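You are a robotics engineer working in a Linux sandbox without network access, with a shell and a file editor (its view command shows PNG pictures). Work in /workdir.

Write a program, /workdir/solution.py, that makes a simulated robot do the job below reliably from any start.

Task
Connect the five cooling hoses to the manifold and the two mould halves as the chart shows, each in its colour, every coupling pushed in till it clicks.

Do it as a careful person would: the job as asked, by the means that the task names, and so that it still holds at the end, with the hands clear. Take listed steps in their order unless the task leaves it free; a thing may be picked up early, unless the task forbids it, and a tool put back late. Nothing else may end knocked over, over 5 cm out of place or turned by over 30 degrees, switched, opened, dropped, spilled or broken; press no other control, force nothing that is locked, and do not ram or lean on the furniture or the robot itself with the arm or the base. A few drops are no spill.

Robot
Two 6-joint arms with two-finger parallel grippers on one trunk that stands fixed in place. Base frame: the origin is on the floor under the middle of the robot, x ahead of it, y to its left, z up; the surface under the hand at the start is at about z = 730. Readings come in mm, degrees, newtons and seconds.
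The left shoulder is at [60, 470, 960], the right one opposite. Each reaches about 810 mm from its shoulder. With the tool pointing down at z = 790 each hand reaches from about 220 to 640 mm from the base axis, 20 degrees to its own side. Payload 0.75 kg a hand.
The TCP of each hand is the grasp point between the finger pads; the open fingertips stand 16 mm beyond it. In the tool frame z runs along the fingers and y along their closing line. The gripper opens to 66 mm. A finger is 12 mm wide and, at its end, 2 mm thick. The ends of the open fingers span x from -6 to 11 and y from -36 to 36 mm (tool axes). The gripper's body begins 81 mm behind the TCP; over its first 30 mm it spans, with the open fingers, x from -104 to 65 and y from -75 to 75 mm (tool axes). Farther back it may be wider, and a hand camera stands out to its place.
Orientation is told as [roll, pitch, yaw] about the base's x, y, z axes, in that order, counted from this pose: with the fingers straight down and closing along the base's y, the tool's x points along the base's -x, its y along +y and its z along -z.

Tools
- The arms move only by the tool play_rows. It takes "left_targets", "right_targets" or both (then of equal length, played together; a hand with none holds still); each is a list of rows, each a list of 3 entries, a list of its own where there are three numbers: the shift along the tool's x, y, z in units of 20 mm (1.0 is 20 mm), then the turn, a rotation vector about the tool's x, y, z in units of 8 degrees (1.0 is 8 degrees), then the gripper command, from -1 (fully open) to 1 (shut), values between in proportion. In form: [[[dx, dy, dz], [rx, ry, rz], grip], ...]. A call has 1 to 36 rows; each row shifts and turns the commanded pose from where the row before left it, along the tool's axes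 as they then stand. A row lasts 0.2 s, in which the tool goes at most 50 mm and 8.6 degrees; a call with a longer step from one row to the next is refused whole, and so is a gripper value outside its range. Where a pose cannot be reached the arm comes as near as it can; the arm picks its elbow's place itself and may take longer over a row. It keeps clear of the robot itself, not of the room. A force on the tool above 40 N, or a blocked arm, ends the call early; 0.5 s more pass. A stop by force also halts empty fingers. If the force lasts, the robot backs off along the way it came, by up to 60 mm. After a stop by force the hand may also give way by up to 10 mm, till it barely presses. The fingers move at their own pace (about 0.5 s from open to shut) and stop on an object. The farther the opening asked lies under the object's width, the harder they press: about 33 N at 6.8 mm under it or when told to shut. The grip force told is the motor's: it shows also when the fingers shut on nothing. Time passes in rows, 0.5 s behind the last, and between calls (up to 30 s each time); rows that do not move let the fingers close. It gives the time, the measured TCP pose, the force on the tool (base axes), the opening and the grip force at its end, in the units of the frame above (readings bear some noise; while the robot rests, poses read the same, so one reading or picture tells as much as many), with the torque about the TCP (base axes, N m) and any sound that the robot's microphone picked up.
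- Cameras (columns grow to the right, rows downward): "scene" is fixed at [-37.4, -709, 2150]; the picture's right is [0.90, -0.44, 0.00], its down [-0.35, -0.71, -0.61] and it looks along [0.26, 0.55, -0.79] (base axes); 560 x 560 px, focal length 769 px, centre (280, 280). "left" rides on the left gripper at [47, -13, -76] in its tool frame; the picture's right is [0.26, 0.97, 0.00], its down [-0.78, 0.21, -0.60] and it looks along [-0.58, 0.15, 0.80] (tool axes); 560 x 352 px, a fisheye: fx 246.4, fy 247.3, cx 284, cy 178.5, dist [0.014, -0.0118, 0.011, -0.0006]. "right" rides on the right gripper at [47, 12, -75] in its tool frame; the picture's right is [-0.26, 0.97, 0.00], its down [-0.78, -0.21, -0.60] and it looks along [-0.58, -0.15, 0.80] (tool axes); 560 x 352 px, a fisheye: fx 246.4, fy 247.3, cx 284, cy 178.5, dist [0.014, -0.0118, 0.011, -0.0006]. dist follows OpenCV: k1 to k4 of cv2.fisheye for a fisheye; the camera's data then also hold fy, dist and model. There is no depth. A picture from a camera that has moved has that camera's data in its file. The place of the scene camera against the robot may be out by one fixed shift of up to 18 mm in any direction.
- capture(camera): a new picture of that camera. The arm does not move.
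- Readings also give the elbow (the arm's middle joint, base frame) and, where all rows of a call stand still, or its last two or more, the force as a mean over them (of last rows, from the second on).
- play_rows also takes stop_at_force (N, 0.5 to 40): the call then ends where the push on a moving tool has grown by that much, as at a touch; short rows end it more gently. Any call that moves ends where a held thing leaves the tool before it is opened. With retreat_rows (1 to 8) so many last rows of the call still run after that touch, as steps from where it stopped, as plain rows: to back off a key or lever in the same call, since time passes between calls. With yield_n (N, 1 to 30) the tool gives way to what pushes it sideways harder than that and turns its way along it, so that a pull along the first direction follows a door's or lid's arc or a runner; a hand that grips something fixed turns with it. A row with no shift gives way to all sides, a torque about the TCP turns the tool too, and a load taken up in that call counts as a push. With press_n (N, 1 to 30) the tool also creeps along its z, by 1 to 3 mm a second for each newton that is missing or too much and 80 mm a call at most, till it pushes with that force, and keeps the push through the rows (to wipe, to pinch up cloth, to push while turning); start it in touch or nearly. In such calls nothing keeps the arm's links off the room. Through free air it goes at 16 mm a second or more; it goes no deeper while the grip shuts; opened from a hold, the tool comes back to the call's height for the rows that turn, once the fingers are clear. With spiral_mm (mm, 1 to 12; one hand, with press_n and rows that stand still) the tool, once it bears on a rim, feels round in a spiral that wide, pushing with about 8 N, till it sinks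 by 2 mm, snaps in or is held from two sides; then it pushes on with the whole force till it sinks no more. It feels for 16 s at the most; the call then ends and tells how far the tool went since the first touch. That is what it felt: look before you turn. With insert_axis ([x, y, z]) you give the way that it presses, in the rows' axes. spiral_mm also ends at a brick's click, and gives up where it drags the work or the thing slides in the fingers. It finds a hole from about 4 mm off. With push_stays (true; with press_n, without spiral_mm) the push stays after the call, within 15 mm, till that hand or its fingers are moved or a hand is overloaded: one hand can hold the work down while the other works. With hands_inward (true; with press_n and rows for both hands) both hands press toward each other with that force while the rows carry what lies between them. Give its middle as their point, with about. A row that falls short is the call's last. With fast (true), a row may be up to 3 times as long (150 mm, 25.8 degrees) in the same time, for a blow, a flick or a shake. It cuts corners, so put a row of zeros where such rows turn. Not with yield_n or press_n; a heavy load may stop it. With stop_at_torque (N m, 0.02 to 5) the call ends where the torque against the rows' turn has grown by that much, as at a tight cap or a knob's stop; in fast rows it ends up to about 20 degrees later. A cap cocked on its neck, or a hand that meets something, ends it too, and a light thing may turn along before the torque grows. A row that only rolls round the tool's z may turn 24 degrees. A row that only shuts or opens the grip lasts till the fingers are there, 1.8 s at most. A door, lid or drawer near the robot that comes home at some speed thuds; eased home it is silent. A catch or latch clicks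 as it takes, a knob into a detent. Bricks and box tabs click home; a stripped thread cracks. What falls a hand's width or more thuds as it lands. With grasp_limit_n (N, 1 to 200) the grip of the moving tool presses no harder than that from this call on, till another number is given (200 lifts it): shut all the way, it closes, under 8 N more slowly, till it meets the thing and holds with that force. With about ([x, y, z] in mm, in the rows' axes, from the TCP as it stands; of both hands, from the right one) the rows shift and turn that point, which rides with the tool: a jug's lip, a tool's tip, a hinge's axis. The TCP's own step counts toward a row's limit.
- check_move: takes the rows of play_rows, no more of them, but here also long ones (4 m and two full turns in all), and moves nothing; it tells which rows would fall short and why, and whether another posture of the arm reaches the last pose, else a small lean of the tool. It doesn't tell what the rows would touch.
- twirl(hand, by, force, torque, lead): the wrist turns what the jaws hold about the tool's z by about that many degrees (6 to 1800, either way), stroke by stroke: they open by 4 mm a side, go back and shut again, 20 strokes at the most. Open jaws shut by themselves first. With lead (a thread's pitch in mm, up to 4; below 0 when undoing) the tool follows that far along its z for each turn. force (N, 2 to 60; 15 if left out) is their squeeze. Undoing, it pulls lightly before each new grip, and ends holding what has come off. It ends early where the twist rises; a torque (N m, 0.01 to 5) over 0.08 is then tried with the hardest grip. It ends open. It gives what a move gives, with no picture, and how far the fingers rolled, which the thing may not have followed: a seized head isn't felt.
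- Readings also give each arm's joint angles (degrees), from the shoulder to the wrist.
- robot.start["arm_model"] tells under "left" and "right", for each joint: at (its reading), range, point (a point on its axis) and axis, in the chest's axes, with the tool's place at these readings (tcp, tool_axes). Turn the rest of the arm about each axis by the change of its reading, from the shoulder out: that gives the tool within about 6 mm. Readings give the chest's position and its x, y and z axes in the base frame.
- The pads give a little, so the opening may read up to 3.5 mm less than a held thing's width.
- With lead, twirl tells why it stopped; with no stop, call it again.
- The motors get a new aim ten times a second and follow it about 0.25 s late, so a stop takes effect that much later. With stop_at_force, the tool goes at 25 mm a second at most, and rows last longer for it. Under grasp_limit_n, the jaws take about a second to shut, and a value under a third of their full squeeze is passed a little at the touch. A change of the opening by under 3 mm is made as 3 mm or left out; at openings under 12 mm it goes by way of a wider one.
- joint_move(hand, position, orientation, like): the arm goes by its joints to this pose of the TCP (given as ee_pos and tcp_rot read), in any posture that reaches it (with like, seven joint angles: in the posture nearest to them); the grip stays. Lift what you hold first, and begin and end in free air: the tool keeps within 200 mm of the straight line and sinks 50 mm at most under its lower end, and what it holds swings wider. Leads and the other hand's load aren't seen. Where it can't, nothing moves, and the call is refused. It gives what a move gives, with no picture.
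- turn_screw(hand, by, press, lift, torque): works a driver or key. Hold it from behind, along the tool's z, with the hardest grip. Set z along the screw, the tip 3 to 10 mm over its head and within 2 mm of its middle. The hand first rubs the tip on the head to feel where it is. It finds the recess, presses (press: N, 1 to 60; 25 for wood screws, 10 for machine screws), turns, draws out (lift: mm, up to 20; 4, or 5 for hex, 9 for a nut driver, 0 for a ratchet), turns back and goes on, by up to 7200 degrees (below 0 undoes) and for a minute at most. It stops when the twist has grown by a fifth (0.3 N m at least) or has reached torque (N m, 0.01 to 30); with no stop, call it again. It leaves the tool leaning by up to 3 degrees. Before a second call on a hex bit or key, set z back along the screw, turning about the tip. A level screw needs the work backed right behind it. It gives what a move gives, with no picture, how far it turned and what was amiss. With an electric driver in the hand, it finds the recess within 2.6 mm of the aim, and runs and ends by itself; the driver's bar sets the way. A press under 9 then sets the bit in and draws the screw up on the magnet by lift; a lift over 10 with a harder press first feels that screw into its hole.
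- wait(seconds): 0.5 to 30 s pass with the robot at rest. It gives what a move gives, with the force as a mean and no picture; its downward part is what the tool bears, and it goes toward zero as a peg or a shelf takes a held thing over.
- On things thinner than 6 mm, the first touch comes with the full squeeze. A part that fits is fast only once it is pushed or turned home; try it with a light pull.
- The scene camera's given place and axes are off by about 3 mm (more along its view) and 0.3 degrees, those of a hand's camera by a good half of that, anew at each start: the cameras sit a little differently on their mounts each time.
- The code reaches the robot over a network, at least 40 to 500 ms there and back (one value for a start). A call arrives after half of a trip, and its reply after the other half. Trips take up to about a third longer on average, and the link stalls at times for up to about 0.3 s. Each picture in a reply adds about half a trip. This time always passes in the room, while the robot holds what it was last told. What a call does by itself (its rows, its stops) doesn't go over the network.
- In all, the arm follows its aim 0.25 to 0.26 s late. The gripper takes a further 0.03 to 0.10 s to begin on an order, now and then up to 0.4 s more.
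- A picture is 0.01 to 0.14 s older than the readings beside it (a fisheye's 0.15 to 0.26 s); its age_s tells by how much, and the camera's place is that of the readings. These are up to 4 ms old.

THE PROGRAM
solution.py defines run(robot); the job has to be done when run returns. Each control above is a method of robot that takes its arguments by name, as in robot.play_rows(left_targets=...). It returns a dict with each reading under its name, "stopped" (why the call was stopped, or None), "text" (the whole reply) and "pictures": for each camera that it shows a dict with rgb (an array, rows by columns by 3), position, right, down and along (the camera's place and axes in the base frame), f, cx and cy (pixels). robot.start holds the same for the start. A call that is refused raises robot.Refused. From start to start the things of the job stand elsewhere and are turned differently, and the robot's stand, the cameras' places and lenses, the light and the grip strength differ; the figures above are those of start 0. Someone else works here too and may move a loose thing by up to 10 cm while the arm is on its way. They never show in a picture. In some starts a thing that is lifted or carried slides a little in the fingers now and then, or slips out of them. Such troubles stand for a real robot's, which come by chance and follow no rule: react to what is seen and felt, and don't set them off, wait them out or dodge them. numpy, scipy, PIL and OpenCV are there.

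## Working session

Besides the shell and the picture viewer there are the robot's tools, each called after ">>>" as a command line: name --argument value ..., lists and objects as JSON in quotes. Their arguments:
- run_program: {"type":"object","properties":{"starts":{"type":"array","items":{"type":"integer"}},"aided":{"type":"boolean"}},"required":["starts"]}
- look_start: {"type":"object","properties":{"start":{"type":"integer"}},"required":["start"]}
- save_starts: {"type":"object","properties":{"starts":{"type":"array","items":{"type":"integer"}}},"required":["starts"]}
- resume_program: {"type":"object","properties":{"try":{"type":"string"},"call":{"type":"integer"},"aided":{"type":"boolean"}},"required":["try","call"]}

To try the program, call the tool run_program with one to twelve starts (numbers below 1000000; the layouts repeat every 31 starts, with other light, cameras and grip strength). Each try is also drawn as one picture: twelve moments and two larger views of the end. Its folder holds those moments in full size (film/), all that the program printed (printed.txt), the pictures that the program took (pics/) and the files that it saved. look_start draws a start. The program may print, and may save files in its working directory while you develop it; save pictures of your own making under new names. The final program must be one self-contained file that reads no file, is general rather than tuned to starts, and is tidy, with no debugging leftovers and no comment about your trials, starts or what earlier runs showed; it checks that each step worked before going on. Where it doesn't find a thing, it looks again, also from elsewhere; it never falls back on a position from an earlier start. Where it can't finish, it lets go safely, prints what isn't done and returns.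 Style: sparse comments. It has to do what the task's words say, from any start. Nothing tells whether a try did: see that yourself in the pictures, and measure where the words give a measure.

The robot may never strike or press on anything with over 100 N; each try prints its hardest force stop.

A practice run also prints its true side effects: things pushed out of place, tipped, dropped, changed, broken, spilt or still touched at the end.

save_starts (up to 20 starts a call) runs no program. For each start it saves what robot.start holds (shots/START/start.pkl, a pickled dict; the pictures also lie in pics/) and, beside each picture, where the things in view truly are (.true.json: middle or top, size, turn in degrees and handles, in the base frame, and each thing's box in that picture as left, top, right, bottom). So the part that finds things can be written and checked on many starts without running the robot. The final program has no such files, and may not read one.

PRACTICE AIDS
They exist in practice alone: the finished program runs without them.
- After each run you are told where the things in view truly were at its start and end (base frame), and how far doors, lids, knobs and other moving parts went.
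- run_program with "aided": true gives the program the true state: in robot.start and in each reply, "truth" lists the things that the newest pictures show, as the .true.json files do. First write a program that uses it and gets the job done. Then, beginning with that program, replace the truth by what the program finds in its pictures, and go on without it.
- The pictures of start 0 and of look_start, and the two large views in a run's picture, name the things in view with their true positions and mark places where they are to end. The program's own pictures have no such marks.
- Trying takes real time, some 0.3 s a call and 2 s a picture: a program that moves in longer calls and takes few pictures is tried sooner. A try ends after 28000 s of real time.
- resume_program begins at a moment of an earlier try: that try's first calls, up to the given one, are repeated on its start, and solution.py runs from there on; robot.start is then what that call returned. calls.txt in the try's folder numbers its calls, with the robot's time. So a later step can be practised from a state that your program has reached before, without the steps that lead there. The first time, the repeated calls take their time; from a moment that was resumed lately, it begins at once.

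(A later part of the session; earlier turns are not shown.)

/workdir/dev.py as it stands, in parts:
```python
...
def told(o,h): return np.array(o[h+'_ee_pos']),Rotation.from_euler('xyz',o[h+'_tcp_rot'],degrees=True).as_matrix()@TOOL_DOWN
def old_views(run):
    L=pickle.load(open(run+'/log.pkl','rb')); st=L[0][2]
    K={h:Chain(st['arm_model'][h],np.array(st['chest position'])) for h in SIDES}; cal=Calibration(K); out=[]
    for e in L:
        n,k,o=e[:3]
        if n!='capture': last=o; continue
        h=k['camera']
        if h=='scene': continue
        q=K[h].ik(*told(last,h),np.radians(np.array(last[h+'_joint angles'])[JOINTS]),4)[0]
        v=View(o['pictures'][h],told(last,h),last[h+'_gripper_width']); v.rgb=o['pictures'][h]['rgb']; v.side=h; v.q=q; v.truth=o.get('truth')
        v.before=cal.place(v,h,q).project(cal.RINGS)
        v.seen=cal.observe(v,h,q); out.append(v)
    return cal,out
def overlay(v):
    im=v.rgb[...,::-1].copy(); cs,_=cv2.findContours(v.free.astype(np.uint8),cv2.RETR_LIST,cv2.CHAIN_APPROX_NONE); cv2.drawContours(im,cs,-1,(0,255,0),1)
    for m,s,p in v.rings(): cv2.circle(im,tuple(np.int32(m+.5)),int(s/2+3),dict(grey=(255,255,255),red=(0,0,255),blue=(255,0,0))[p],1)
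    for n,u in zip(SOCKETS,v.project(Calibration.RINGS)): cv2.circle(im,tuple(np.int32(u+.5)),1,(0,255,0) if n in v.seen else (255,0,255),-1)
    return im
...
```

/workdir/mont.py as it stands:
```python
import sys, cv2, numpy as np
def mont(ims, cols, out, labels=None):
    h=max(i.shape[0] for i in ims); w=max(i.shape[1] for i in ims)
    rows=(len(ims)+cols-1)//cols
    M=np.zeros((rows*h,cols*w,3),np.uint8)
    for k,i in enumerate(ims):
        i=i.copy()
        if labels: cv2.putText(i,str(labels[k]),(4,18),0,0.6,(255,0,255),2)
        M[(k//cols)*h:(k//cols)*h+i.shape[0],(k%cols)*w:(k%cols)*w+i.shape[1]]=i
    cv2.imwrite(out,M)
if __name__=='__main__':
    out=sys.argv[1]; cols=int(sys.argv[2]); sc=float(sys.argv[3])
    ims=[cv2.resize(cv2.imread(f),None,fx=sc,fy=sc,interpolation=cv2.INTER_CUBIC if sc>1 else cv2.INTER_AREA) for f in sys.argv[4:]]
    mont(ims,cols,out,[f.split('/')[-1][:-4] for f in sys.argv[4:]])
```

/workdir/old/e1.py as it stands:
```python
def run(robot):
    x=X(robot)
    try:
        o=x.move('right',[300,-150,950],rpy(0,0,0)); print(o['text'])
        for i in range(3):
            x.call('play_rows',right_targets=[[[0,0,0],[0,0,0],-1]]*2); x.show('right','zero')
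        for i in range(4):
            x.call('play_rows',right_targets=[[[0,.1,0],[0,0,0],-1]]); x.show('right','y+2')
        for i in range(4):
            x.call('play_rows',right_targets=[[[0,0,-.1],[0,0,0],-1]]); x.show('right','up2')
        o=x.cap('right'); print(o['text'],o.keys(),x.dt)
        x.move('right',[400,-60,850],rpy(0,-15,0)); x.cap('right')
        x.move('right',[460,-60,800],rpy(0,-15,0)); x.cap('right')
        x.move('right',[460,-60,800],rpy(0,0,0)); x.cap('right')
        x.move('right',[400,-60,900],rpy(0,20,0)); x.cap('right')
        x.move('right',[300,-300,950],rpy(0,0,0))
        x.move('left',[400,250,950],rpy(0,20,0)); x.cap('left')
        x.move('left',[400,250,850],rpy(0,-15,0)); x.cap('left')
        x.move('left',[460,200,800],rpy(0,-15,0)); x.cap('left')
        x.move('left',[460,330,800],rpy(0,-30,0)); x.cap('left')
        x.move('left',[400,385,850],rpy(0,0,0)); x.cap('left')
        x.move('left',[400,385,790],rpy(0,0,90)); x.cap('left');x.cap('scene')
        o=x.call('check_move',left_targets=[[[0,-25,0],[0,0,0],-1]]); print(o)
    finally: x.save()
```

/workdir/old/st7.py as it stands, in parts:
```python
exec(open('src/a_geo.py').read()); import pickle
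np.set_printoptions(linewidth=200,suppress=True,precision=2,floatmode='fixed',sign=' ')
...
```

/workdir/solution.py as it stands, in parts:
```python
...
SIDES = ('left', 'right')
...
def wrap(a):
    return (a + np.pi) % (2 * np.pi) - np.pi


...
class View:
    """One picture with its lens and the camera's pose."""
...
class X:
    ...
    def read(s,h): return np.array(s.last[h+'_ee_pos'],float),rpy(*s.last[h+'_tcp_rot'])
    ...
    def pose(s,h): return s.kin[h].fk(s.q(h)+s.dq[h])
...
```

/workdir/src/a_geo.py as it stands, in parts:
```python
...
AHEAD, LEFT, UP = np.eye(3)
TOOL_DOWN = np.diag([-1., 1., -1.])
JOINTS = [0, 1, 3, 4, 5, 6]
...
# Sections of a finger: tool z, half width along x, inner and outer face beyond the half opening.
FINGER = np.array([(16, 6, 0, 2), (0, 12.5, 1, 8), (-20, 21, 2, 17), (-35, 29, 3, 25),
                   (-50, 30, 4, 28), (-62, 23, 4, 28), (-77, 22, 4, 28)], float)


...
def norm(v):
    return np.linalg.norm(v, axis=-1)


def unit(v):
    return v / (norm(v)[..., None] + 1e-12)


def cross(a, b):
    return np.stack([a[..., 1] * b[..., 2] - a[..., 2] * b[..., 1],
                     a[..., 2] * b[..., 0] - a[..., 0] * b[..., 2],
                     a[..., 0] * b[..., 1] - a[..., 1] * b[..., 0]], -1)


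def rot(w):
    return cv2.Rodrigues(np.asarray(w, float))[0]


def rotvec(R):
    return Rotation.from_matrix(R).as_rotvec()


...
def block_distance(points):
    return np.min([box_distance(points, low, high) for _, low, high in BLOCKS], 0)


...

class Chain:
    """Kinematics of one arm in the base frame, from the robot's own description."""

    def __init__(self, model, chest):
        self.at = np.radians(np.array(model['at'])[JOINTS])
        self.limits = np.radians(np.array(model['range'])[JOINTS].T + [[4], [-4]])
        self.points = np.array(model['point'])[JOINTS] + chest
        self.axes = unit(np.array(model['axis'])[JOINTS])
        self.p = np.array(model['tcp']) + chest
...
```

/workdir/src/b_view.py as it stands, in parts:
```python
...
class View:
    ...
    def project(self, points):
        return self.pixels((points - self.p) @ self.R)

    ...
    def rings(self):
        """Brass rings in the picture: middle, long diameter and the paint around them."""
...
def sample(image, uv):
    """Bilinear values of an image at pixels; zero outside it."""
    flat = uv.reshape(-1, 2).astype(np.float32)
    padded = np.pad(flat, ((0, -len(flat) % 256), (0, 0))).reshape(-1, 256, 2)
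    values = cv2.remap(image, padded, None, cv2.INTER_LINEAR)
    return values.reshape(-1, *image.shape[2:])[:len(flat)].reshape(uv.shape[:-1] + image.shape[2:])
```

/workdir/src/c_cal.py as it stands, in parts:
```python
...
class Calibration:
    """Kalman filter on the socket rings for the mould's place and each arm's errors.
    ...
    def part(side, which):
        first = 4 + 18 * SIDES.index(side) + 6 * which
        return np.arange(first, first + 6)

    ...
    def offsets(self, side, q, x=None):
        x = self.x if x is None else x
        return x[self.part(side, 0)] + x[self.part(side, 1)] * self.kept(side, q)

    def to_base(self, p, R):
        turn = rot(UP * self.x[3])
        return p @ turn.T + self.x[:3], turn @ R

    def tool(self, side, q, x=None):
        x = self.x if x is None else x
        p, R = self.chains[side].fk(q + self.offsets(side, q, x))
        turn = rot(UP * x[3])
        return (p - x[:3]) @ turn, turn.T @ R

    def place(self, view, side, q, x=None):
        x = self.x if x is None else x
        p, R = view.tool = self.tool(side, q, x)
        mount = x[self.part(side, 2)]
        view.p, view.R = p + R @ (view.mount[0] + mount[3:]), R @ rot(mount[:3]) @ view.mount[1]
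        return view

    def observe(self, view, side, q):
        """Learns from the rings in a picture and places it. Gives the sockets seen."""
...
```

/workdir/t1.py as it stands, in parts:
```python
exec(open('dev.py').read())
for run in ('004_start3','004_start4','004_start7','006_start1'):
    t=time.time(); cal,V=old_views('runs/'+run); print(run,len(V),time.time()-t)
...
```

```bash
cd /workdir; cat > t2.py <<'E'
exec(open('dev.py').read())
from scipy.optimize import least_squares
for run in ('004_start7',):
    cal,V=old_views('runs/'+run); obs=[]; prev={}
    L=pickle.load(open('runs/'+run+'/log.pkl','rb'))
    ages=[e[2]['pictures'][e[1]['camera']].get('age_s') for e in L if e[0]=='capture']
    print([ (e[1].get('right_targets') or [0])[-2:] for e in L[-4:-3]])
    for v,age in zip(V,ages):
        r=np.array([x[0] for x in v.rings()]); J=[list(SOCKETS).index(n) for n in v.seen]
        sg=np.degrees(v.q-prev.get(v.side,v.q)); prev[v.side]=v.q
        if len(J)<2 or v.side=='left': continue
        u=v.project(cal.RINGS[J]); m=r[norm(u[:,None]-r[None]).argmin(1)]
        obs.append((v,J,m,sg,age))
    def res(x):
        X=cal.x.copy(); X[cal.part('right',1)]=0; X[cal.part('right',0)]=x[:6]*cal.LASTING; X[cal.part('right',2)]=x[6:]*cal.MOUNT
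        return [cal.place(v,v.side,v.q,X).project(cal.RINGS[J])-m for v,J,m,_,_ in obs]
    r=least_squares(lambda x:np.r_[np.vstack(res(x)).ravel(),x],np.zeros(12),loss='soft_l1')
    for o,e in zip(obs,res(r.x)): print(np.degrees(o[0].q).round(),o[3].round(),o[4],e.mean(0),e.std(0))
E
time python3 t2.py
```

```text
[[[[-1.1948460597796866, 0.6616928419207084, 0.0007922847089022886], [0.40369593890850625, -0.30308456982967624, -0.33606167152280964], -1], [[-1.2242300296869983, 0.6053850371959374, 0.016277054004040146], [0.40369593890850625, -0.30308456982967624, -0.33606167152280964], -1]]]
[55. 34. 70. -4. 73. 31.] [0. 0. 0. 0. 0. 0.] 0.241 [-3.4 -3.5] [0.5 0.5]
[55. 41. 65. -2. 60. 68.] [ -0.   8.  -6.   2. -13.  37.] 0.228 [-2.6 -0. ] [1.2 0.4]
[ 56.  36.  79. -23.  60.  66.] [  1.  -6.  14. -21.  -0.  -2.] 0.241 [ 1.4 -4.5] [0.9 1.1]
[ 60.  24. 100.  -8.  38.  43.] [  4. -12.  21.  15. -22. -23.] 0.237 [-5.3  1.4] [0.8 0.2]
[ 48.  20. 104.  -1.  46.  33.] [-12.  -4.   4.   7.   8. -10.] 0.223 [1.1 0.4] [0.7 0.3]
[63. 46. 59. 10. 62. 66.] [ 15.  25. -45.  11.  16.  33.] 0.232 [-3.3  0.9] [1.6 1.2]
[ 60.  18. 107.  -8.  24.  45.] [ -3. -27.  47. -18. -38. -21.] 0.219 [-2.5 -2.7] [0.7 0.5]
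[ 52.  17. 101.   5.  57.  37.] [-8. -2. -6. 13. 32. -8.] 0.232 [2.8 0.3] [0.7 0.5]
[ 61.  46.  44. -18.  65.  79.] [  9.  29. -56. -24.   9.  42.] 0.227 [-1.   0.4] [1.6 0.4]
[ 58.  43.  51. -21.  64.  74.] [-3. -3.  6. -3. -2. -6.] 0.241 [ 2.1 -4.7] [0.1 0.8]
[57. 36. 67.  6. 68. 36.] [ -1.  -7.  17.  27.   4. -37.] 0.242 [-1.6  4. ] [0.6 0.2]
[ 43.  19. 101.  -2.  35.  45.] [-14. -16.  34.  -8. -32.   9.] 0.243 [ 3.3 -2.6] [0.7 0.1]
[ 58.  64.  15. -19.  92.  42.] [ 15.  44. -86. -17.  56.  -3.] 0.243 [0.3 6.1] [0.8 2.1]
[ 62.  21. 108. -11.  25.  27.] [  4. -43.  93.   8. -66. -16.] 0.249 [-5.9  0.5] [1.9 1. ]
[ 59.  59.  16.   1. 112. -10.] [ -2.  38. -92.  12.  87. -37.] 0.225 [0.4 3.4] [0.2 0.2]
[55. 29. 81.  1. 48. 35.] [ -5. -30.  66.   0. -64.  44.] 0.243 [ 1.2 -1.1] [0.9 1.6]
[50. 18. 98.  8. 50. 33.] [ -5. -11.  17.   6.   1.  -1.] 0.243 [6.1 3.3] [1.7 0.1]
[35. 17. 97. 27. 48. 33.] [-15.  -1.  -1.  19.  -2.  -0.] 0.231 [ 0.4 -0.6] [0.6 0.4]
[61. 39. 65. -8. 62. 60.] [ 26.  22. -32. -35.  14.  27.] 0.232 [-5.6  2. ] [0.5 1.3]
[ 38.  18.  92.  30.  65. -24.] [-22. -21.  27.  38.   3. -84.] 0.25 [-0.8  3.1] [0.2 0.1]
[ 38.  28.  82.  20.  54. -18.] [  0.  11.  -9. -10. -11.   6.] 0.24 [ 0.3 -2.1] [0.8 0.2]
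[56. 33. 77.  6. 45. 37.] [ 18.   5.  -6. -14.  -9.  55.] 0.251 [-4.   3.6] [2.7 0.5]
[ 52.  11. 103.  13.  38.  31.] [ -5. -22.  26.   7.  -7.  -6.] 0.241 [ 3.2 -0. ] [1.1 0.1]
[51. 34. 69. 13. 84. 32.] [ -1.  23. -34.   1.  46.   1.] 0.228 [0.1 0.3] [0.4 0.9]
[ 41.  19. 108.  37.  53.   9.] [ -9. -15.  39.  24. -31. -23.] 0.241 [ 5.8 -1. ] [1.7 1.2]
[49. 36. 69.  9. 64. 25.] [  8.  17. -38. -28.  10.  16.] 0.245 [-1.3 -1.3] [0.9 0.4]
real	0m6.021s
user	0m5.379s
sys	0m0.846s
```

```bash
cd /workdir; python3 - <<'E'
s=open('src/a_geo.py').read()
i=s.index('class Chain:')
s=s[:i]+'''def tool_frame(pose):
    """The TCP's place and axes for a pose: x, y, z of the held point, then yaw, pitch and roll."""
    yaw, pitch, roll = np.radians(pose[3:])
    R = rot(UP * yaw) @ rot(AHEAD * roll) @ rot(-LEFT * pitch) @ TOOL_DOWN
    return pose[:3] - R @ HELD_POINT, R


def pose_of(p, R):
    yaw, roll, nod = Rotation.from_matrix(R @ TOOL_DOWN).as_euler('ZXY', degrees=True)
    return np.r_[p + R @ HELD_POINT, yaw, -nod, roll]


def moved(pose, shift):
    return pose + np.r_[shift, 0, 0, 0]


class Chain:
    """Kinematics of one arm in the base frame, from the robot's own description."""

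    def __init__(self, model, chest):
        self.at = np.radians(np.array(model['at'])[JOINTS])
        self.limits = np.radians(np.array(model['range'])[JOINTS].T + [[4], [-4]])
        self.points = np.array(model['point'])[JOINTS] + chest
        self.axes = unit(np.array(model['axis'])[JOINTS])
        self.p = np.array(model['tcp']) + chest
        self.R = Rotation.from_matrix(np.array(model['tool_axes']).T).as_matrix()
        self.shoulder, elbow, wrist = self.points[[1, 2, 4]]
        self.links = norm(elbow - self.shoulder), norm(wrist - elbow)
        self.wrist = (wrist - self.p) @ self.R
        self.arm_at = self._arm_angles(wrist - self.shoulder)
        basis = np.array([self.axes[3], self.axes[4], cross(self.axes[3], self.axes[4])]).T
        self.basis = Rotation.from_matrix(basis).as_matrix()
        self.wrist_at = np.arctan2(-self.axes[5] @ self.basis[:, 2], self.axes[5] @ self.basis[:, 0])

    def frames(self, q):
        R, t, axes, points = np.eye(3), np.zeros(3), [], []
        for a, c, turn in zip(self.axes, self.points, q - self.at):
            axes.append(R @ a)
            points.append(R @ c + t)
            Ri = rot(a * turn)
            t = t + R @ (c - Ri @ c)
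            R = R @ Ri
        return R @ self.p + t, R @ self.R, np.array(axes), np.array(points)

    def fk(self, q):
        return self.frames(q)[:2]

    def _arm_angles(self, d):
        upper, fore = self.links
        reach = np.clip(norm(d), 100, upper + fore - 3)
        lift = np.arctan2(d[2], np.hypot(*d[:2])) + np.arccos((upper ** 2 + reach ** 2 - fore ** 2) / (2 * upper * reach))
        bend = np.arccos((reach ** 2 - upper ** 2 - fore ** 2) / (2 * upper * fore))
        return np.array([np.arctan2(d[1], d[0]) * self.axes[0, 2], -lift, bend])

    def spare_reach(self, p, R):
        return sum(self.links) - norm(p + R @ self.wrist - self.shoulder)

    def ik(self, p, R, like=None):
        """Joints for a pose, or as near as the arm reaches, with the wrist nearest to like."""
        turns = self._arm_angles(p + R @ self.wrist - self.shoulder) - self.arm_at
        upper = rot(self.axes[0] * turns[0]) @ rot(self.axes[1] * (turns[1] + turns[2]))
        M = self.basis.T @ upper.T @ R @ self.R.T @ self.basis @ rot(LEFT * self.wrist_at)
        wrist = np.array([np.arctan2(M[1, 0], -M[2, 0]), np.arccos(np.clip(M[0, 0], -1, 1)), np.arctan2(M[0, 1], M[0, 2])])
        both = self.at[3:] + [wrist, wrist * [1, -1, 1] + [np.pi, 0, np.pi]] - LEFT * self.wrist_at
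        near = np.zeros(3) if like is None else like[3:]
        both = near + (both - near + np.pi) % (2 * np.pi) - np.pi
        return np.r_[self.at[:3] + turns, both[np.abs(both - near)[:, 0].argmin()]]

    def within_limits(self, q):
        return bool(np.all((self.limits[0] <= q) & (q <= self.limits[1])))

'''
s=s.replace('''FINGER = np.array([(16, 6, 0, 2), (0, 12.5, 1, 8), (-20, 21, 2, 17), (-35, 29, 3, 25),
                   (-50, 30, 4, 28), (-62, 23, 4, 28), (-77, 22, 4, 28)], float)
''','''FINGER = np.array([(16, 6, 0, 2), (0, 12, 1, 7), (-20, 19, 2, 15), (-35, 24, 3, 21),
                   (-50, 27, 4, 24), (-62, 22, 4, 24), (-77, 21, 4, 24)], float)
HELD_POINT = np.array([0., 0., 11.])
''')
open('src/a_geo.py','w').write(s)
s=open('dev.py').read()
s=s.replace("np.radians(np.array(last[h+'_joint angles'])[JOINTS]),4)[0]","np.radians(np.array(last[h+'_joint angles'])[JOINTS]))")
open('dev.py','w').write(s)
E
cat > t1.py <<'E'
exec(open('dev.py').read())
cal,V=old_views('runs/006_start1')
K=cal.chains['left']; rng=np.random.default_rng(0); t=time.time(); E=[]
for i in range(1000):
    q=np.radians([rng.uniform(-50,70),rng.uniform(-20,60),rng.uniform(30,140),rng.uniform(-120,120),rng.uniform(-60,100),rng.uniform(-150,150)])
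    p,R=K.fk(q); q2=K.ik(p,R,q); a,B=K.fk(q2); E.append([np.degrees(np.abs(q2-q).max()),norm(a-p),np.degrees(norm(rotvec(B.T@R)))])
np.set_printoptions(precision=3); print(np.percentile(E,[50,90,99],axis=0),time.time()-t)
_,W=old_views('runs/004_start7')
mont([overlay(V[i]) for i in (2,7,10,13,17)]+[overlay(W[i]) for i in (3,30)],3,'v/a.png')
E
python3 t1.py
```

```text
[[0.017 0.081 0.006]
 [0.049 0.136 0.009]
 [0.473 0.168 0.01 ]] 0.6938436031341553
```

View /workdir/v/a.png

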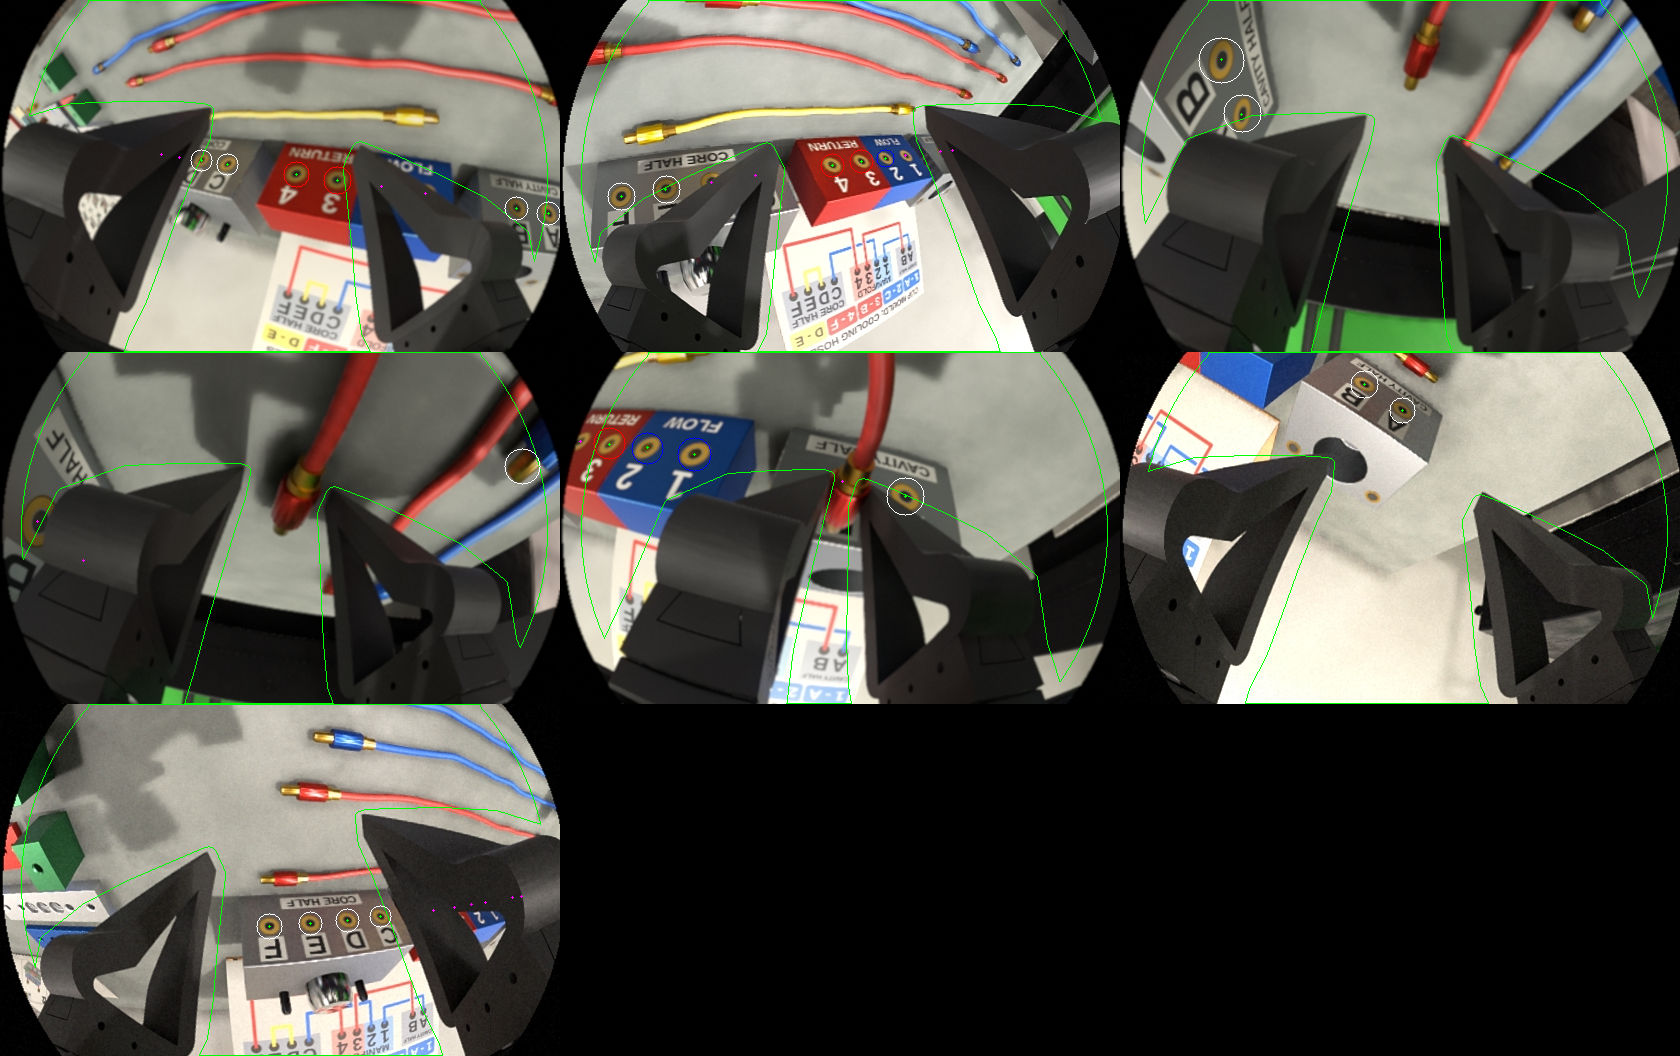

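```bash
cd /workdir; cat > t3.py <<'E'
exec(open('dev.py').read())
cal,V=old_views('runs/006_start1'); VW={'left':V[2],'right':V[7]}
X,Y=np.meshgrid(np.arange(-255,0,17.),np.arange(-670,150,25.)); P=np.stack([X,Y,0*X+8],-1).reshape(-1,3)
extra=np.array([[x,y,z] for x in (20,50,80) for y,z in((-100,8),(-325,8),(-160,92),(-260,92))],float)
P=np.vstack([P,extra,cal.RINGS+[-1,0,0]]); W=np.r_[np.where((Y>100)|(Y<-640),.4,1).ravel(),np.full(12,1.5),np.zeros(10)]
def info(side,pose):
    v=VW[side]; p,R=tool_frame(pose)
    for fx,ay in product((458,508,558),(372,422)):
        pb=p+[fx,ay,730]; K=cal.chains[side]
        if K.spare_reach(pb,R)<(12 if fx<550 else -15) or not K.within_limits(q:=K.ik(pb,R)) and fx<550 or pb[0]<215: return None
        if abs(q[4])<.25: return None
    if pose[2]<175 or pose[2]>330 or abs(pose[3])>60 or abs(pose[4])>35 or abs(pose[5])>30 or pose[0]>-20: return None
    v.p,v.R=p+R@v.mount[0],R@v.mount[1]; uv=v.project(P); ok=sample(cv2.erode(np.pad(v.free,1).astype(np.uint8),np.ones((15,15)))[1:-1,1:-1].astype(np.float32),uv)>.9
    d=P-v.p; r=norm(d); d=d/r[:,None]
    for t in (15,35,60,90): ok&=block_distance(P-d*t)>0
    rings=(ok[-10:]&(r[-10:]<420)&(d[-10:,0]>.38)).sum()
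    w=ok*(250/r)**2*(1-d[:,1]**2)
    n=unit(d[:,[0,2]]); return w[:,None,None]*(np.eye(2)-n[:,:,None]*n[:,None]),w,rings
def cost(I):
    M=sum(i[0] for i in I)+np.eye(2)*.004; w=sum(i[1] for i in I)
    sz=np.sqrt(M[:,0,0]/np.linalg.det(M)); 
    return (W*(sz/3+2/(w+.15))).sum()/W.sum()+sum(.12*max(0,2-i[2]) for i in I),sz,w
rng=np.random.default_rng(int(sys.argv[1])); N=4
sides=['left']*N+['right']*N
def rnd(s):
    while True:
        p=np.r_[rng.uniform(-260,-60),rng.uniform(-300,100) if s=='left' else rng.uniform(-650,-380),rng.uniform(180,300),rng.uniform(-30,30),rng.uniform(-20,20),rng.uniform(-20,20)]
        i=info(s,p)
        if i: return p,i
S,I=map(list,zip(*[rnd(s) for s in sides])); best=cost(I)[0]
for it in range(14000):
    k=rng.integers(2*N)
    if rng.random()<.05: p,i=rnd(sides[k])
    else: p=S[k]+rng.normal(0,1,6)*[15,25,15,7,5,5]*rng.choice([.3,1]); i=info(sides[k],p)
    if not i: continue
    J=I[:k]+[i]+I[k+1:]; c=cost(J)[0]
    if c<best+.01*(1-it/14000)*rng.exponential(): best=c; S[k]=p; I=J
c,sz,w=cost(I); print(c); print(np.array(S).round(),[i[2] for i in I]); print(np.percentile(sz[:X.size],[50,90,99]),np.percentile(w[:X.size],[1,10,50]),w[X.size:-10])
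E
(python3 t3.py 0 > /tmp/o0 & python3 t3.py 1 > /tmp/o1; wait); cat /tmp/o0 /tmp/o1
```

```text
1.7277311613321842
[[-232.  -86.  177.  -13.   35.   -6.]
 [-100. -131.  180.  -19.  -27.  -11.]
 [-109. -278.  227.  -23.  -16.   -8.]
 [-235.  -82.  179.  -14.   13.    6.]
 [-240. -424.  179.   19.   14.   -7.]
 [-236. -378.  178.   10.   35.    5.]
 [ -99. -447.  183.  -59.  -32.   13.]
 [ -98. -510.  177.    6.  -23.   23.]] [np.int64(3), np.int64(2), np.int64(2), np.int64(4), np.int64(4), np.int64(3), np.int64(2), np.int64(2)]
[1.9 2.8 3.6] [0.6 0.9 2. ] [1.5 1.2 2.1 2.6 1.3 0.8 1.8 2.4 1.2 0.7 1.6 2.4]
1.6946533577855418
[[-115.   -3.  176.   10.  -34.  -13.]
 [ -99. -143.  175.  -17.  -26.  -14.]
 [-237. -268.  176.   -5.   34.   -1.]
 [-237.  -56.  177.  -10.   35.   -2.]
 [ -71. -426.  200.    8.    0.   17.]
 [ -91. -480.  176.    6.  -24.   24.]
 [-238. -322.  182.   22.   17.    5.]
 [-236. -465.  176.    2.   30.   10.]] [np.int64(2), np.int64(2), np.int64(3), np.int64(3), np.int64(2), np.int64(2), np.int64(4), np.int64(3)]
[1.9 2.7 5. ] [0.5 0.9 2. ] [1.  1.2 2.  1.6 1.  0.7 2.1 1.4 0.9 0.6 1.8 1.3]
```

```bash
cd /workdir; python3 - <<'E'
s=open('t3.py').read()
s=s.replace("if abs(q[4])<.25: return None","if abs(q[4])<.3 or q[4]<0 or norm((pb+R@K.wrist-K.shoulder)[:2])<215: return None")
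s=s.replace("abs(pose[3])>60 or abs(pose[4])>35 or abs(pose[5])>30","abs(pose[3])>35 or abs(pose[4])>28 or abs(pose[5])>22")
s=s.replace("    if not i: continue\n","    if not i: continue\n    T=S[:k]+[p]+S[k+1:]; sep=sum(max(0,340-T[j][1]+T[j+N][1]) for j in range(N))*.01\n").replace("c=cost(J)[0]","c=cost(J)[0]+sep").replace("best=cost(I)[0]","best=99")
s=s.replace("pose[2]<175","pose[2]<180")
open('t3.py','w').write(s)
E
(python3 t3.py 0 > /tmp/o0 & python3 t3.py 1 > /tmp/o1; wait); cat /tmp/o0 /tmp/o1
```

```text
1.9411918253449911
[[-238. -122.  189.   10.   28.    7.]
 [ -68. -151.  184.  -16.   -6.  -15.]
 [-239. -167.  181.  -23.    8.    9.]
 [-104.  -89.  180.  -13.  -25.  -11.]
 [-229. -463.  182.   25.   28.   11.]
 [ -99. -491.  189.   -1.  -25.   21.]
 [-240. -528.  180.   12.   15.    2.]
 [ -92. -461.  198.   31.   -6.   20.]] [np.int64(2), np.int64(2), np.int64(4), np.int64(3), np.int64(4), np.int64(2), np.int64(3), np.int64(2)]
[2.2 3.  4.3] [0.5 0.9 1.9] [1.4 0.6 2.7 1.6 1.3 0.  2.4 1.5 1.2 0.  2.  1.4]
1.8602506446279112
[[-238. -193.  181.  -23.   21.   -1.]
 [ -59. -104.  183.  -11.    1.  -18.]
 [ -96.  -20.  183.   -4.  -25.  -16.]
 [-237. -126.  182.  -20.   10.   10.]
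 [-104. -571.  182.   20.  -28.    1.]
 [ -95. -474.  181.   -6.  -26.   20.]
 [-236. -377.  183.   -2.   28.    4.]
 [-238. -469.  181.   34.   28.    1.]] [np.int64(4), np.int64(2), np.int64(2), np.int64(4), np.int64(2), np.int64(2), np.int64(4), np.int64(2)]
[2.  3.1 6.1] [0.4 1.  1.9] [1.7 0.9 2.  1.  1.  0.3 1.9 0.9 0.9 0.3 1.6 0.8]
```

```bash
cd /workdir; cat > t1.py <<'E'
exec(open('dev.py').read())
np.set_printoptions(precision=2)
for run in ('004_start7','006_start1'):
  L=pickle.load(open('runs/'+run+'/log.pkl','rb')); st=L[0][2]
  for h in SIDES:
    K=Chain(st['arm_model'][h],np.array(st['chest position'])); D=[];Dp=[]
    for e in L:
        o=e[2]
        if 'left_ee_pos' in o:
            j=np.radians(np.array(o[h+'_joint angles'])[JOINTS]); D.append(np.degrees(K.ik(*told(o,h),j)-j)); Dp.append(K.fk(j)[0]-told(o,h)[0])
    print(h,np.mean(D,0),np.std(D,0),np.abs(D).max(0),np.abs(Dp).max(0))
print({k:v for k,v in st.items() if k not in('pictures','arm_model','truth','text')})
print(L[5][2].keys())
E
python3 t1.py; cat runs/006_start1/calls.txt | sed -n 1,12p | cut -c1-200
```

```text
left [-0.01 -0.04  0.06  0.03 -0.04 -0.01] [0.04 0.04 0.04 0.05 0.05 0.05] [0.09 0.14 0.2  0.12 0.14 0.13] [0.62 0.46 0.74]
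right [ 0.03 -0.16  0.27 -0.02 -0.12  0.05] [0.03 0.65 1.31 0.04 0.65 0.16] [0.12 3.61 7.23 0.1  3.69 1.17] [0.61 0.55 0.71]
left [-0.    0.    0.02 -0.03 -0.02  0.03] [0.04 0.04 0.05 0.1  0.05 0.11] [0.08 0.09 0.13 0.48 0.12 0.51] [0.7  0.74 0.59]
right [ 0.03  0.02  0.02 -0.01 -0.02  0.  ] [0.04 0.03 0.04 0.04 0.05 0.05] [0.1  0.09 0.09 0.11 0.09 0.1 ] [0.56 0.4  0.58]
{'stopped': None, 'clock': 0.0, 'left_ee_pos': [281.1, 381.0, 1100.9], 'left_tcp_rot': [0.4, 0.9, 0.0], 'left_contact_force': [0.6, 0.0, 1.0], 'left_ft_torque': [0.08, 0.03, -0.01], 'left_gripper_width': 66.0, 'left_finger_force': 0.1, 'left_joint angles': [22.0, -21.7, 0.0, 104.1, 0.0, 98.6, 21.9], 'left_elbow': [8.0, 491.0, 1260.9], 'right_ee_pos': [350.5, 2.1, 968.7], 'right_tcp_rot': [-1.3, 0.8, 0.5], 'right_contact_force': [-0.6, -0.1, -0.8], 'right_ft_torque': [0.05, 0.01, 0.03], 'right_gripper_width': 66.0, 'right_finger_force': 0.2, 'right_joint angles': [58.4, 48.8, 0.0, 30.6, 0.1, 102.1, 57.9], 'right_elbow': [199.0, -243.9, 1113.0], 'chest position': [0.1, -0.1, 960.1], 'chest axes': [[1.0, -0.0002, 0.0], [0.0002, 1.0, 0.0], [0.0, 0.0, 1.0]]}
dict_keys(['stopped', 'text', 'taken', 'truth', 'pictures'])
1 3.4 s play_rows
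2 6.1 s play_rows
3 6.5 s capture
4 8.6 s play_rows
5 9.0 s capture
6 11.3 s play_rows
7 11.7 s capture
8 13.8 s play_rows
9 14.3 s capture
10 17.2 s play_rows
11 17.6 s capture
12 21.4 s play_rows
```

```bash
cd /workdir; cat > src/d_arm.py <<'E'

# ---------------------------------------------------------------- moving the arms

class Setback(Exception):
    """A step did not work and has to be planned anew."""


class Arm:
    """One arm. Its aim leads the joints by their friction, their sag and any wanted push."""
    FRICTION = np.radians([.16, .44, .36, .24, .18, .32])
    STIFFNESS = np.array([100, 250, 230, 40, 130, 35.])

    def __init__(self, side, calibration, reply):
        self.side, self.calibration, self.chain = side, calibration, calibration.chains[side]
        self.grip = -1.
        self.read(reply)
        self.reset_aim()

    def read(self, reply):
        axes = Rotation.from_euler('xyz', reply[self.side + '_tcp_rot'], degrees=True).as_matrix() @ TOOL_DOWN
        self.told = np.array(reply[self.side + '_ee_pos'], float), axes
        coarse = np.radians(np.array(reply[self.side + '_joint angles'])[JOINTS])
        fine = self.chain.ik(*self.told, coarse)
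        self.q = fine if np.abs(fine - coarse).max() < .005 else coarse
        self.opening = reply[self.side + '_gripper_width']

    def reset_aim(self):
        self.aim, self.goal = self.q, self.q
        self.sag, self.lean = np.zeros(6), np.zeros(6)

    def pose(self):
        return pose_of(*self.calibration.tool(self.side, self.q))

    def joints(self, pose, like=None):
        """The joint readings at which the tool truly has this pose."""
        p, R = self.calibration.to_base(*tool_frame(pose))
        q = self.chain.ik(p, R, like)
        return q - self.calibration.offsets(self.side, q)

    def spare_reach(self, pose):
        return self.chain.spare_reach(*self.calibration.to_base(*tool_frame(pose)))

    def path(self, poses, start=None, q=None):
        """Joints along straight lines through the poses."""
        q = self.q if q is None else q
        if start is None:
            start = self.pose()
            start[3] = poses[0][3] + wrap(start[3] - poses[0][3])
        path = []
        for a, b in zip([start, *poses], poses):
            for t in np.linspace(0, 1, int(max(norm(b[:3] - a[:3]) / 18, np.abs(b - a)[3:].max() / 5)) + 2)[1:]:
                q = self.joints(a + t * (b - a), q)
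                path.append(q)
        return path

    def give(self, force):
        """How far the joints yield to a force with which the held point pushes."""
        p, R, axes, points = self.chain.frames(self.q)
        return cross(axes, p + R @ HELD_POINT - points) @ force / 1000 / self.STIFFNESS

    def rows(self, path, force):
        rows, last, give = [], self.q, self.give(force)
        for q in path:
            self.goal = np.clip(q, *self.chain.limits)
            going = np.abs(self.goal - last) > np.radians(.04)
            self.lean = np.where(going, np.sign(self.goal - last), self.lean)
            last = np.where(going, self.goal, last)
            rows += self._rows_to(self.goal + self.sag + self.lean * self.FRICTION + give)
        return rows

    def _rows_to(self, aim):
        (a, A), (b, B) = self.chain.fk(self.aim), self.chain.fk(aim)
        turn = np.degrees(rotvec(A.T @ B))
        if norm(b - a) > 42 or norm(turn) > 8 or np.abs(aim - self.aim).max() > np.radians(12):
            return self._rows_to((self.aim + aim) / 2) + self._rows_to(aim)
        self.aim = aim
        return [[((b - a) @ A / 20).tolist(), (turn / 8).tolist(), self.grip]]

    def still(self, count):
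        return [[[0, 0, 0], [0, 0, 0], self.grip]] * count

    def learn_sag(self):
        self.sag = np.clip(self.aim - self.q - self.lean * self.FRICTION, -.15, .15)


class Rig:
    """The robot with both arms and their cameras."""

    def __init__(self, robot):
        self.robot = robot
        chest = np.array(robot.start['chest position'])
        self.calibration = Calibration({side: Chain(robot.start['arm_model'][side], chest) for side in SIDES})
        self.arms = [Arm(side, self.calibration, robot.start) for side in SIDES]
        self.clicked = False

    def other(self, arm):
        return self.arms[arm is self.arms[0]]

    def _send(self, rows):
        length = max(map(len, rows.values()))
        rows = {arm.side + '_targets': own + arm.still(length - len(own)) for arm, own in rows.items()}
        for first in range(0, length, 36):
            try:
                reply = self.robot.play_rows(**{name: own[first:first + 36] for name, own in rows.items()})
                stopped = reply['stopped']
            except self.robot.Refused as refusal:
                reply, stopped = self.robot.wait(seconds=.5), str(refusal)
            self.clicked |= any(sound in str(reply.get('heard')) for sound in ('snap', 'click'))
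            for arm in self.arms:
                arm.read(reply)
                if stopped and arm.side + '_targets' in rows:
                    arm.reset_aim()
            if stopped:
                raise Setback(stopped)

    def play(self, paths, force=np.zeros(3), free=True, rest=1):
        """Plays paths of joints for one arm or both; free says that nothing is being touched."""
        self._send({arm: arm.rows(path, force) + arm.still(rest) for arm, path in paths.items()})
        for arm in paths if free else ():
            arm.learn_sag()

    def move(self, arm, *poses, **how):
        self.play({arm: arm.path(poses)}, **how)

    def swing(self, poses):
        """Takes hands to poses by the joints' shortest way, high over the table."""
        self.play({arm: list(np.linspace(arm.q, arm.joints(pose), 3)[1:]) for arm, pose in poses.items()}, rest=2)

    def settle(self, arm, pose, within=1., tries=3):
        for _ in range(tries):
            if norm(arm.pose()[:3] - pose[:3]) < within:
                return
            self.move(arm, pose)

    def jaws(self, arm, opening):
        arm.grip = float(np.clip(1 - opening / 33, -1, 1))
        self._send({arm: arm.still(1)})

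    def look(self, arm):
        view = View(self.robot.capture(camera=arm.side)['pictures'][arm.side], arm.told, arm.opening)
        view.sockets = self.calibration.observe(view, arm.side, arm.q)
        return view

E
cat > src/y_log.py <<'E'

# ---- development only
import pickle, sys, time, traceback
np.set_printoptions(linewidth=200, suppress=True, precision=1)
LOG = []; OUT = []; STATE = {}
def pr(*a):
    if not OUT: OUT.append(open('out.txt', 'w'))
    print(STATE.get('n', 0), *a, file=OUT[0], flush=True)
class Spy:
    def __init__(s, robot): s.r = robot; s.start = robot.start; s.Refused = robot.Refused; LOG.append(('start', {}, robot.start, {})); STATE['truth'] = robot.start.get('truth')
    def __getattr__(s, name):
        def f(**k):
            o = getattr(s.r, name)(**k); STATE['n'] = STATE.get('n', 0) + 1
            rig = STATE['rig']
            if 'truth' in o and name == 'capture': STATE['truth'] = o['truth']
            o2 = dict(o); o2.pop('text', None)
            if name == 'capture':
                o2['pictures'] = {c: {**d, 'rgb': cv2.imencode('.png', d['rgb'])[1]} for c, d in o['pictures'].items()}
            elif o['stopped'] or o.get('heard'): pr('   **', o['stopped'], o.get('heard'))
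            STATE['reply'] = o if name != 'capture' else STATE.get('reply')
            LOG.append((name, k if name == 'capture' else {n: len(v) if isinstance(v, list) else v for n, v in k.items()}, o2,
                        dict(tag=STATE.get('tag'), arms={a.side: dict(lean=a.lean, goal=a.goal, aim=a.aim, sag=a.sag) for a in rig.arms})))
            return o
        return f
def save(): pickle.dump(LOG, open('log.pkl', 'wb'))
E
cat > src/z_e1.py <<'E'
SURVEY = np.array([[(-238, -190, 185, -20, 20, 0), (-104, -570, 185, 20, -26, 0)],
                   [(-60, -105, 185, -10, 0, -18), (-95, -475, 185, -5, -25, 20)],
                   [(-96, -20, 185, -5, -25, -15), (-236, -378, 185, 0, 27, 5)],
                   [(-237, -125, 185, -20, 10, 10), (-238, -470, 185, 32, 27, 0)]], float)
def run(robot):
    rig = STATE['rig'] = Rig(Spy(robot)); L, R = rig.arms
    try:
        for x, y in ((350, 220), (300, 100), (400, 320)):
            rig.swing({L: np.array([x, y, 210, 0, 5, 0.]), R: np.array([330, -300, 210, 0, 5, 0.])})
            v = rig.look(L); pr(v.sockets, rig.calibration.x[:4])
            if rig.calibration.found: break
        for n, stop in enumerate([*SURVEY, *SURVEY]):
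            STATE['tag'] = 'survey%d' % (n // 4)
            rig.swing({L: stop[0], R: stop[1]})
            for a, p in zip(rig.arms, stop):
                e = a.pose() - p; v = rig.look(a); pr(a.side, e, a.pose() - p, ''.join(v.sockets))
        STATE['tag'] = 'hover'
        cal = rig.calibration
        T = [t for t in STATE['truth'] if t['name'].endswith('coupling')] + [t for t in robot.start['truth'] if t['name'].endswith('coupling')]
        for a, sg in ((L, 1), (R, -1)):
            rig.swing({L: np.array([-200, 30, 220, 0, 0, 0.]), R: np.array([-200, -650, 220, 0, 0, 0.])}); done = []
            rig.jaws(a, 30)
            for t in T:
                c = np.array(t['centre']) - cal.x[:3]
                if sg * (c[1] + 250) < 40 or c[0] > -80 or any(norm(c - d) < 5 for d in done) or len(done) > 1: continue
                p = np.r_[c + [0, 0, 70], 90 * sg, 22, 0]
                if a.spare_reach(p) < 15: continue
                done.append(c)
                rig.move(a, moved(p, [0, 0, 60]), p, rest=2); e = a.pose() - p; rig.look(a)
                p = moved(p, [0, 0, -30]); es = []
                for i in range(3): rig.move(a, p); es.append((a.pose() - p)[:3])
                rig.look(a); pr('hover', a.side, e, *es)
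                rig.move(a, moved(p, [0, 0, 90]))
    finally: save()
E
cat > mk.sh <<'E'
cd /workdir; cat src/[a-w]_*.py src/y_log.py $1 > solution.py; python3 -m py_compile solution.py
E
sh mk.sh src/z_e1.py
```

```text
(no output)
```

>>> run_program --starts '[0,7,22]' --aided true

```text
start 0: the program ran to its end; ended at 74 s after 51 calls; force stops 0; side effects: none; picture: runs/011_start0/film.png
truly, at the start (base frame, mm): blue hose middle [287.0, 231.0, 734.0]; blue hose coupling middle [290.0, 465.0, 738.0], turned 179.0 degrees; blue hose coupling middle [286.0, -3.0, 738.0], turned 0.0 degrees; blue hose middle [311.0, 121.0, 734.0]; blue hose coupling middle [315.0, 355.0, 738.0], turned 180.0 degrees; blue hose coupling middle [311.0, -113.0, 738.0], turned 0.0 degrees; red hose middle [404.0, 266.0, 735.0]; red hose coupling middle [474.0, 488.0, 738.0], turned 157.0 degrees; red hose coupling middle [364.0, 36.0, 738.0], turned -8.0 degrees; red hose middle [489.0, 193.0, 741.0]; red hose coupling middle [662.0, 286.0, 795.0], turned 94.0 degrees; red hose coupling middle [429.0, -7.0, 738.0], turned 4.0 degrees; yellow hose middle [411.0, 174.0, 741.0]; yellow hose coupling middle [351.0, 310.0, 738.0], turned -155.0 degrees; yellow hose coupling middle [472.0, 38.0, 738.0], turned 23.0 degrees; green riser block middle [320.0, -345.0, 755.0], turned -90.0 degrees
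truly, at the end (base frame, mm): blue hose middle [287.0, 231.0, 734.0]; blue hose coupling middle [290.0, 465.0, 738.0], turned 179.0 degrees; blue hose coupling middle [286.0, -3.0, 738.0], turned 0.0 degrees; blue hose middle [311.0, 121.0, 734.0]; blue hose coupling middle [315.0, 355.0, 738.0], turned 180.0 degrees; blue hose coupling middle [311.0, -113.0, 738.0], turned 0.0 degrees; red hose middle [404.0, 266.0, 735.0]; red hose coupling middle [474.0, 488.0, 738.0], turned 157.0 degrees; red hose middle [489.0, 193.0, 741.0]; red hose coupling middle [662.0, 286.0, 795.0], turned 94.0 degrees; red hose coupling middle [429.0, -7.0, 738.0], turned 4.0 degrees; yellow hose middle [411.0, 174.0, 741.0]; yellow hose coupling middle [351.0, 310.0, 738.0], turned -155.0 degrees; yellow hose coupling middle [472.0, 38.0, 738.0], turned 23.0 degrees; green riser block middle [320.0, -345.0, 755.0], turned -90.0 degrees; green riser block middle [410.0, -345.0, 755.0], turned -90.0 degrees

start 7: the program ran to its end; ended at 76 s after 58 calls; force stops 0; side effects: none; picture: runs/011_start7/film.png
truly, at the start (base frame, mm): blue hose middle [284.0, 123.0, 734.0]; blue hose coupling middle [283.0, 357.0, 738.0], turned -179.0 degrees; blue hose coupling middle [289.0, -111.0, 738.0], turned 1.0 degrees; blue hose middle [324.0, 157.0, 734.0]; blue hose coupling middle [322.0, 391.0, 738.0], turned -179.0 degrees; blue hose coupling middle [329.0, -77.0, 738.0], turned 1.0 degrees; red hose middle [474.0, 124.0, 735.0]; red hose coupling middle [476.0, 358.0, 738.0], turned 180.0 degrees; red hose coupling middle [475.0, -110.0, 738.0], turned 0.0 degrees; red hose middle [383.0, 136.0, 735.0]; red hose coupling middle [393.0, 370.0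, 738.0], turned 178.0 degrees; red hose coupling middle [377.0, -97.0, 738.0], turned -2.0 degrees; yellow hose middle [423.0, 150.0, 735.0]; yellow hose coupling middle [426.0, 299.0, 738.0], turned -2.0 degrees; yellow hose coupling middle [419.0, 1.0, 738.0], turned 179.0 degrees; green riser block middle [320.0, -345.0, 755.0], turned -90.0 degrees
truly, at the end (base frame, mm): blue hose middle [284.0, 123.0, 734.0]; blue hose coupling middle [283.0, 357.0, 738.0], turned -179.0 degrees; blue hose coupling middle [289.0, -111.0, 738.0], turned 1.0 degrees; blue hose middle [324.0, 157.0, 734.0]; blue hose coupling middle [322.0, 391.0, 738.0], turned -179.0 degrees; blue hose coupling middle [329.0, -77.0, 738.0], turned 1.0 degrees; red hose middle [474.0, 124.0, 735.0]; red hose coupling middle [476.0, 358.0, 738.0], turned 180.0 degrees; red hose coupling middle [475.0, -110.0, 738.0], turned 0.0 degrees; red hose middle [383.0, 136.0, 735.0]; red hose coupling middle [393.0, 370.0, 738.0], turned 178.0 degrees; red hose coupling middle [377.0, -97.0, 738.0], turned -2.0 degrees; yellow hose middle [423.0, 150.0, 735.0]; yellow hose coupling middle [426.0, 299.0, 738.0], turned -2.0 degrees; yellow hose coupling middle [419.0, 1.0, 738.0], turned 179.0 degrees; green riser block middle [320.0, -345.0, 755.0], turned -90.0 degrees

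start 22: the program ran to its end; ended at 85 s after 58 calls; force stops 0; side effects: none; picture: runs/011_start22/film.png
truly, at the start (base frame, mm): blue hose middle [321.0, 246.0, 734.0]; blue hose coupling middle [362.0, 476.0, 738.0], turned 170.0 degrees; blue hose coupling middle [283.0, 15.0, 738.0], turned -10.0 degrees; blue hose middle [342.0, 33.0, 734.0]; blue hose coupling middle [342.0, 268.0, 738.0], turned -180.0 degrees; blue hose coupling middle [345.0, -200.0, 738.0], turned 0.0 degrees; red hose middle [404.0, 164.0, 735.0]; red hose coupling middle [439.0, 396.0, 738.0], turned 171.0 degrees; red hose coupling middle [373.0, -68.0, 738.0], turned -8.0 degrees; red hose middle [436.0, 49.0, 735.0]; red hose coupling middle [475.0, 279.0, 738.0], turned 172.0 degrees; red hose coupling middle [409.0, -183.0, 738.0], turned -2.0 degrees; yellow hose middle [472.0, 119.0, 739.0]; yellow hose coupling middle [430.0, 252.0, 738.0], turned -176.0 degrees; yellow hose coupling middle [585.0, 45.0, 738.0], turned 78.0 degrees; green riser block middle [320.0, -345.0, 755.0], turned -90.0 degrees
truly, at the end (base frame, mm): blue hose middle [321.0, 246.0, 734.0]; blue hose coupling middle [362.0, 476.0, 738.0], turned 170.0 degrees; blue hose coupling middle [283.0, 15.0, 738.0], turned -10.0 degrees; blue hose middle [342.0, 33.0, 734.0]; blue hose coupling middle [342.0, 268.0, 738.0], turned -180.0 degrees; blue hose coupling middle [345.0, -200.0, 738.0], turned 0.0 degrees; red hose middle [404.0, 164.0, 735.0]; red hose coupling middle [439.0, 396.0, 738.0], turned 171.0 degrees; red hose coupling middle [373.0, -68.0, 738.0], turned -8.0 degrees; red hose middle [436.0, 49.0, 735.0]; red hose coupling middle [475.0, 279.0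, 738.0], turned 172.0 degrees; red hose coupling middle [409.0, -183.0, 738.0], turned -2.0 degrees; yellow hose middle [472.0, 119.0, 739.0]; yellow hose coupling middle [430.0, 252.0, 738.0], turned -176.0 degrees; green riser block middle [410.0, -345.0, 755.0], turned -90.0 degrees; green riser block middle [320.0, -345.0, 755.0], turned -90.0 degrees
```

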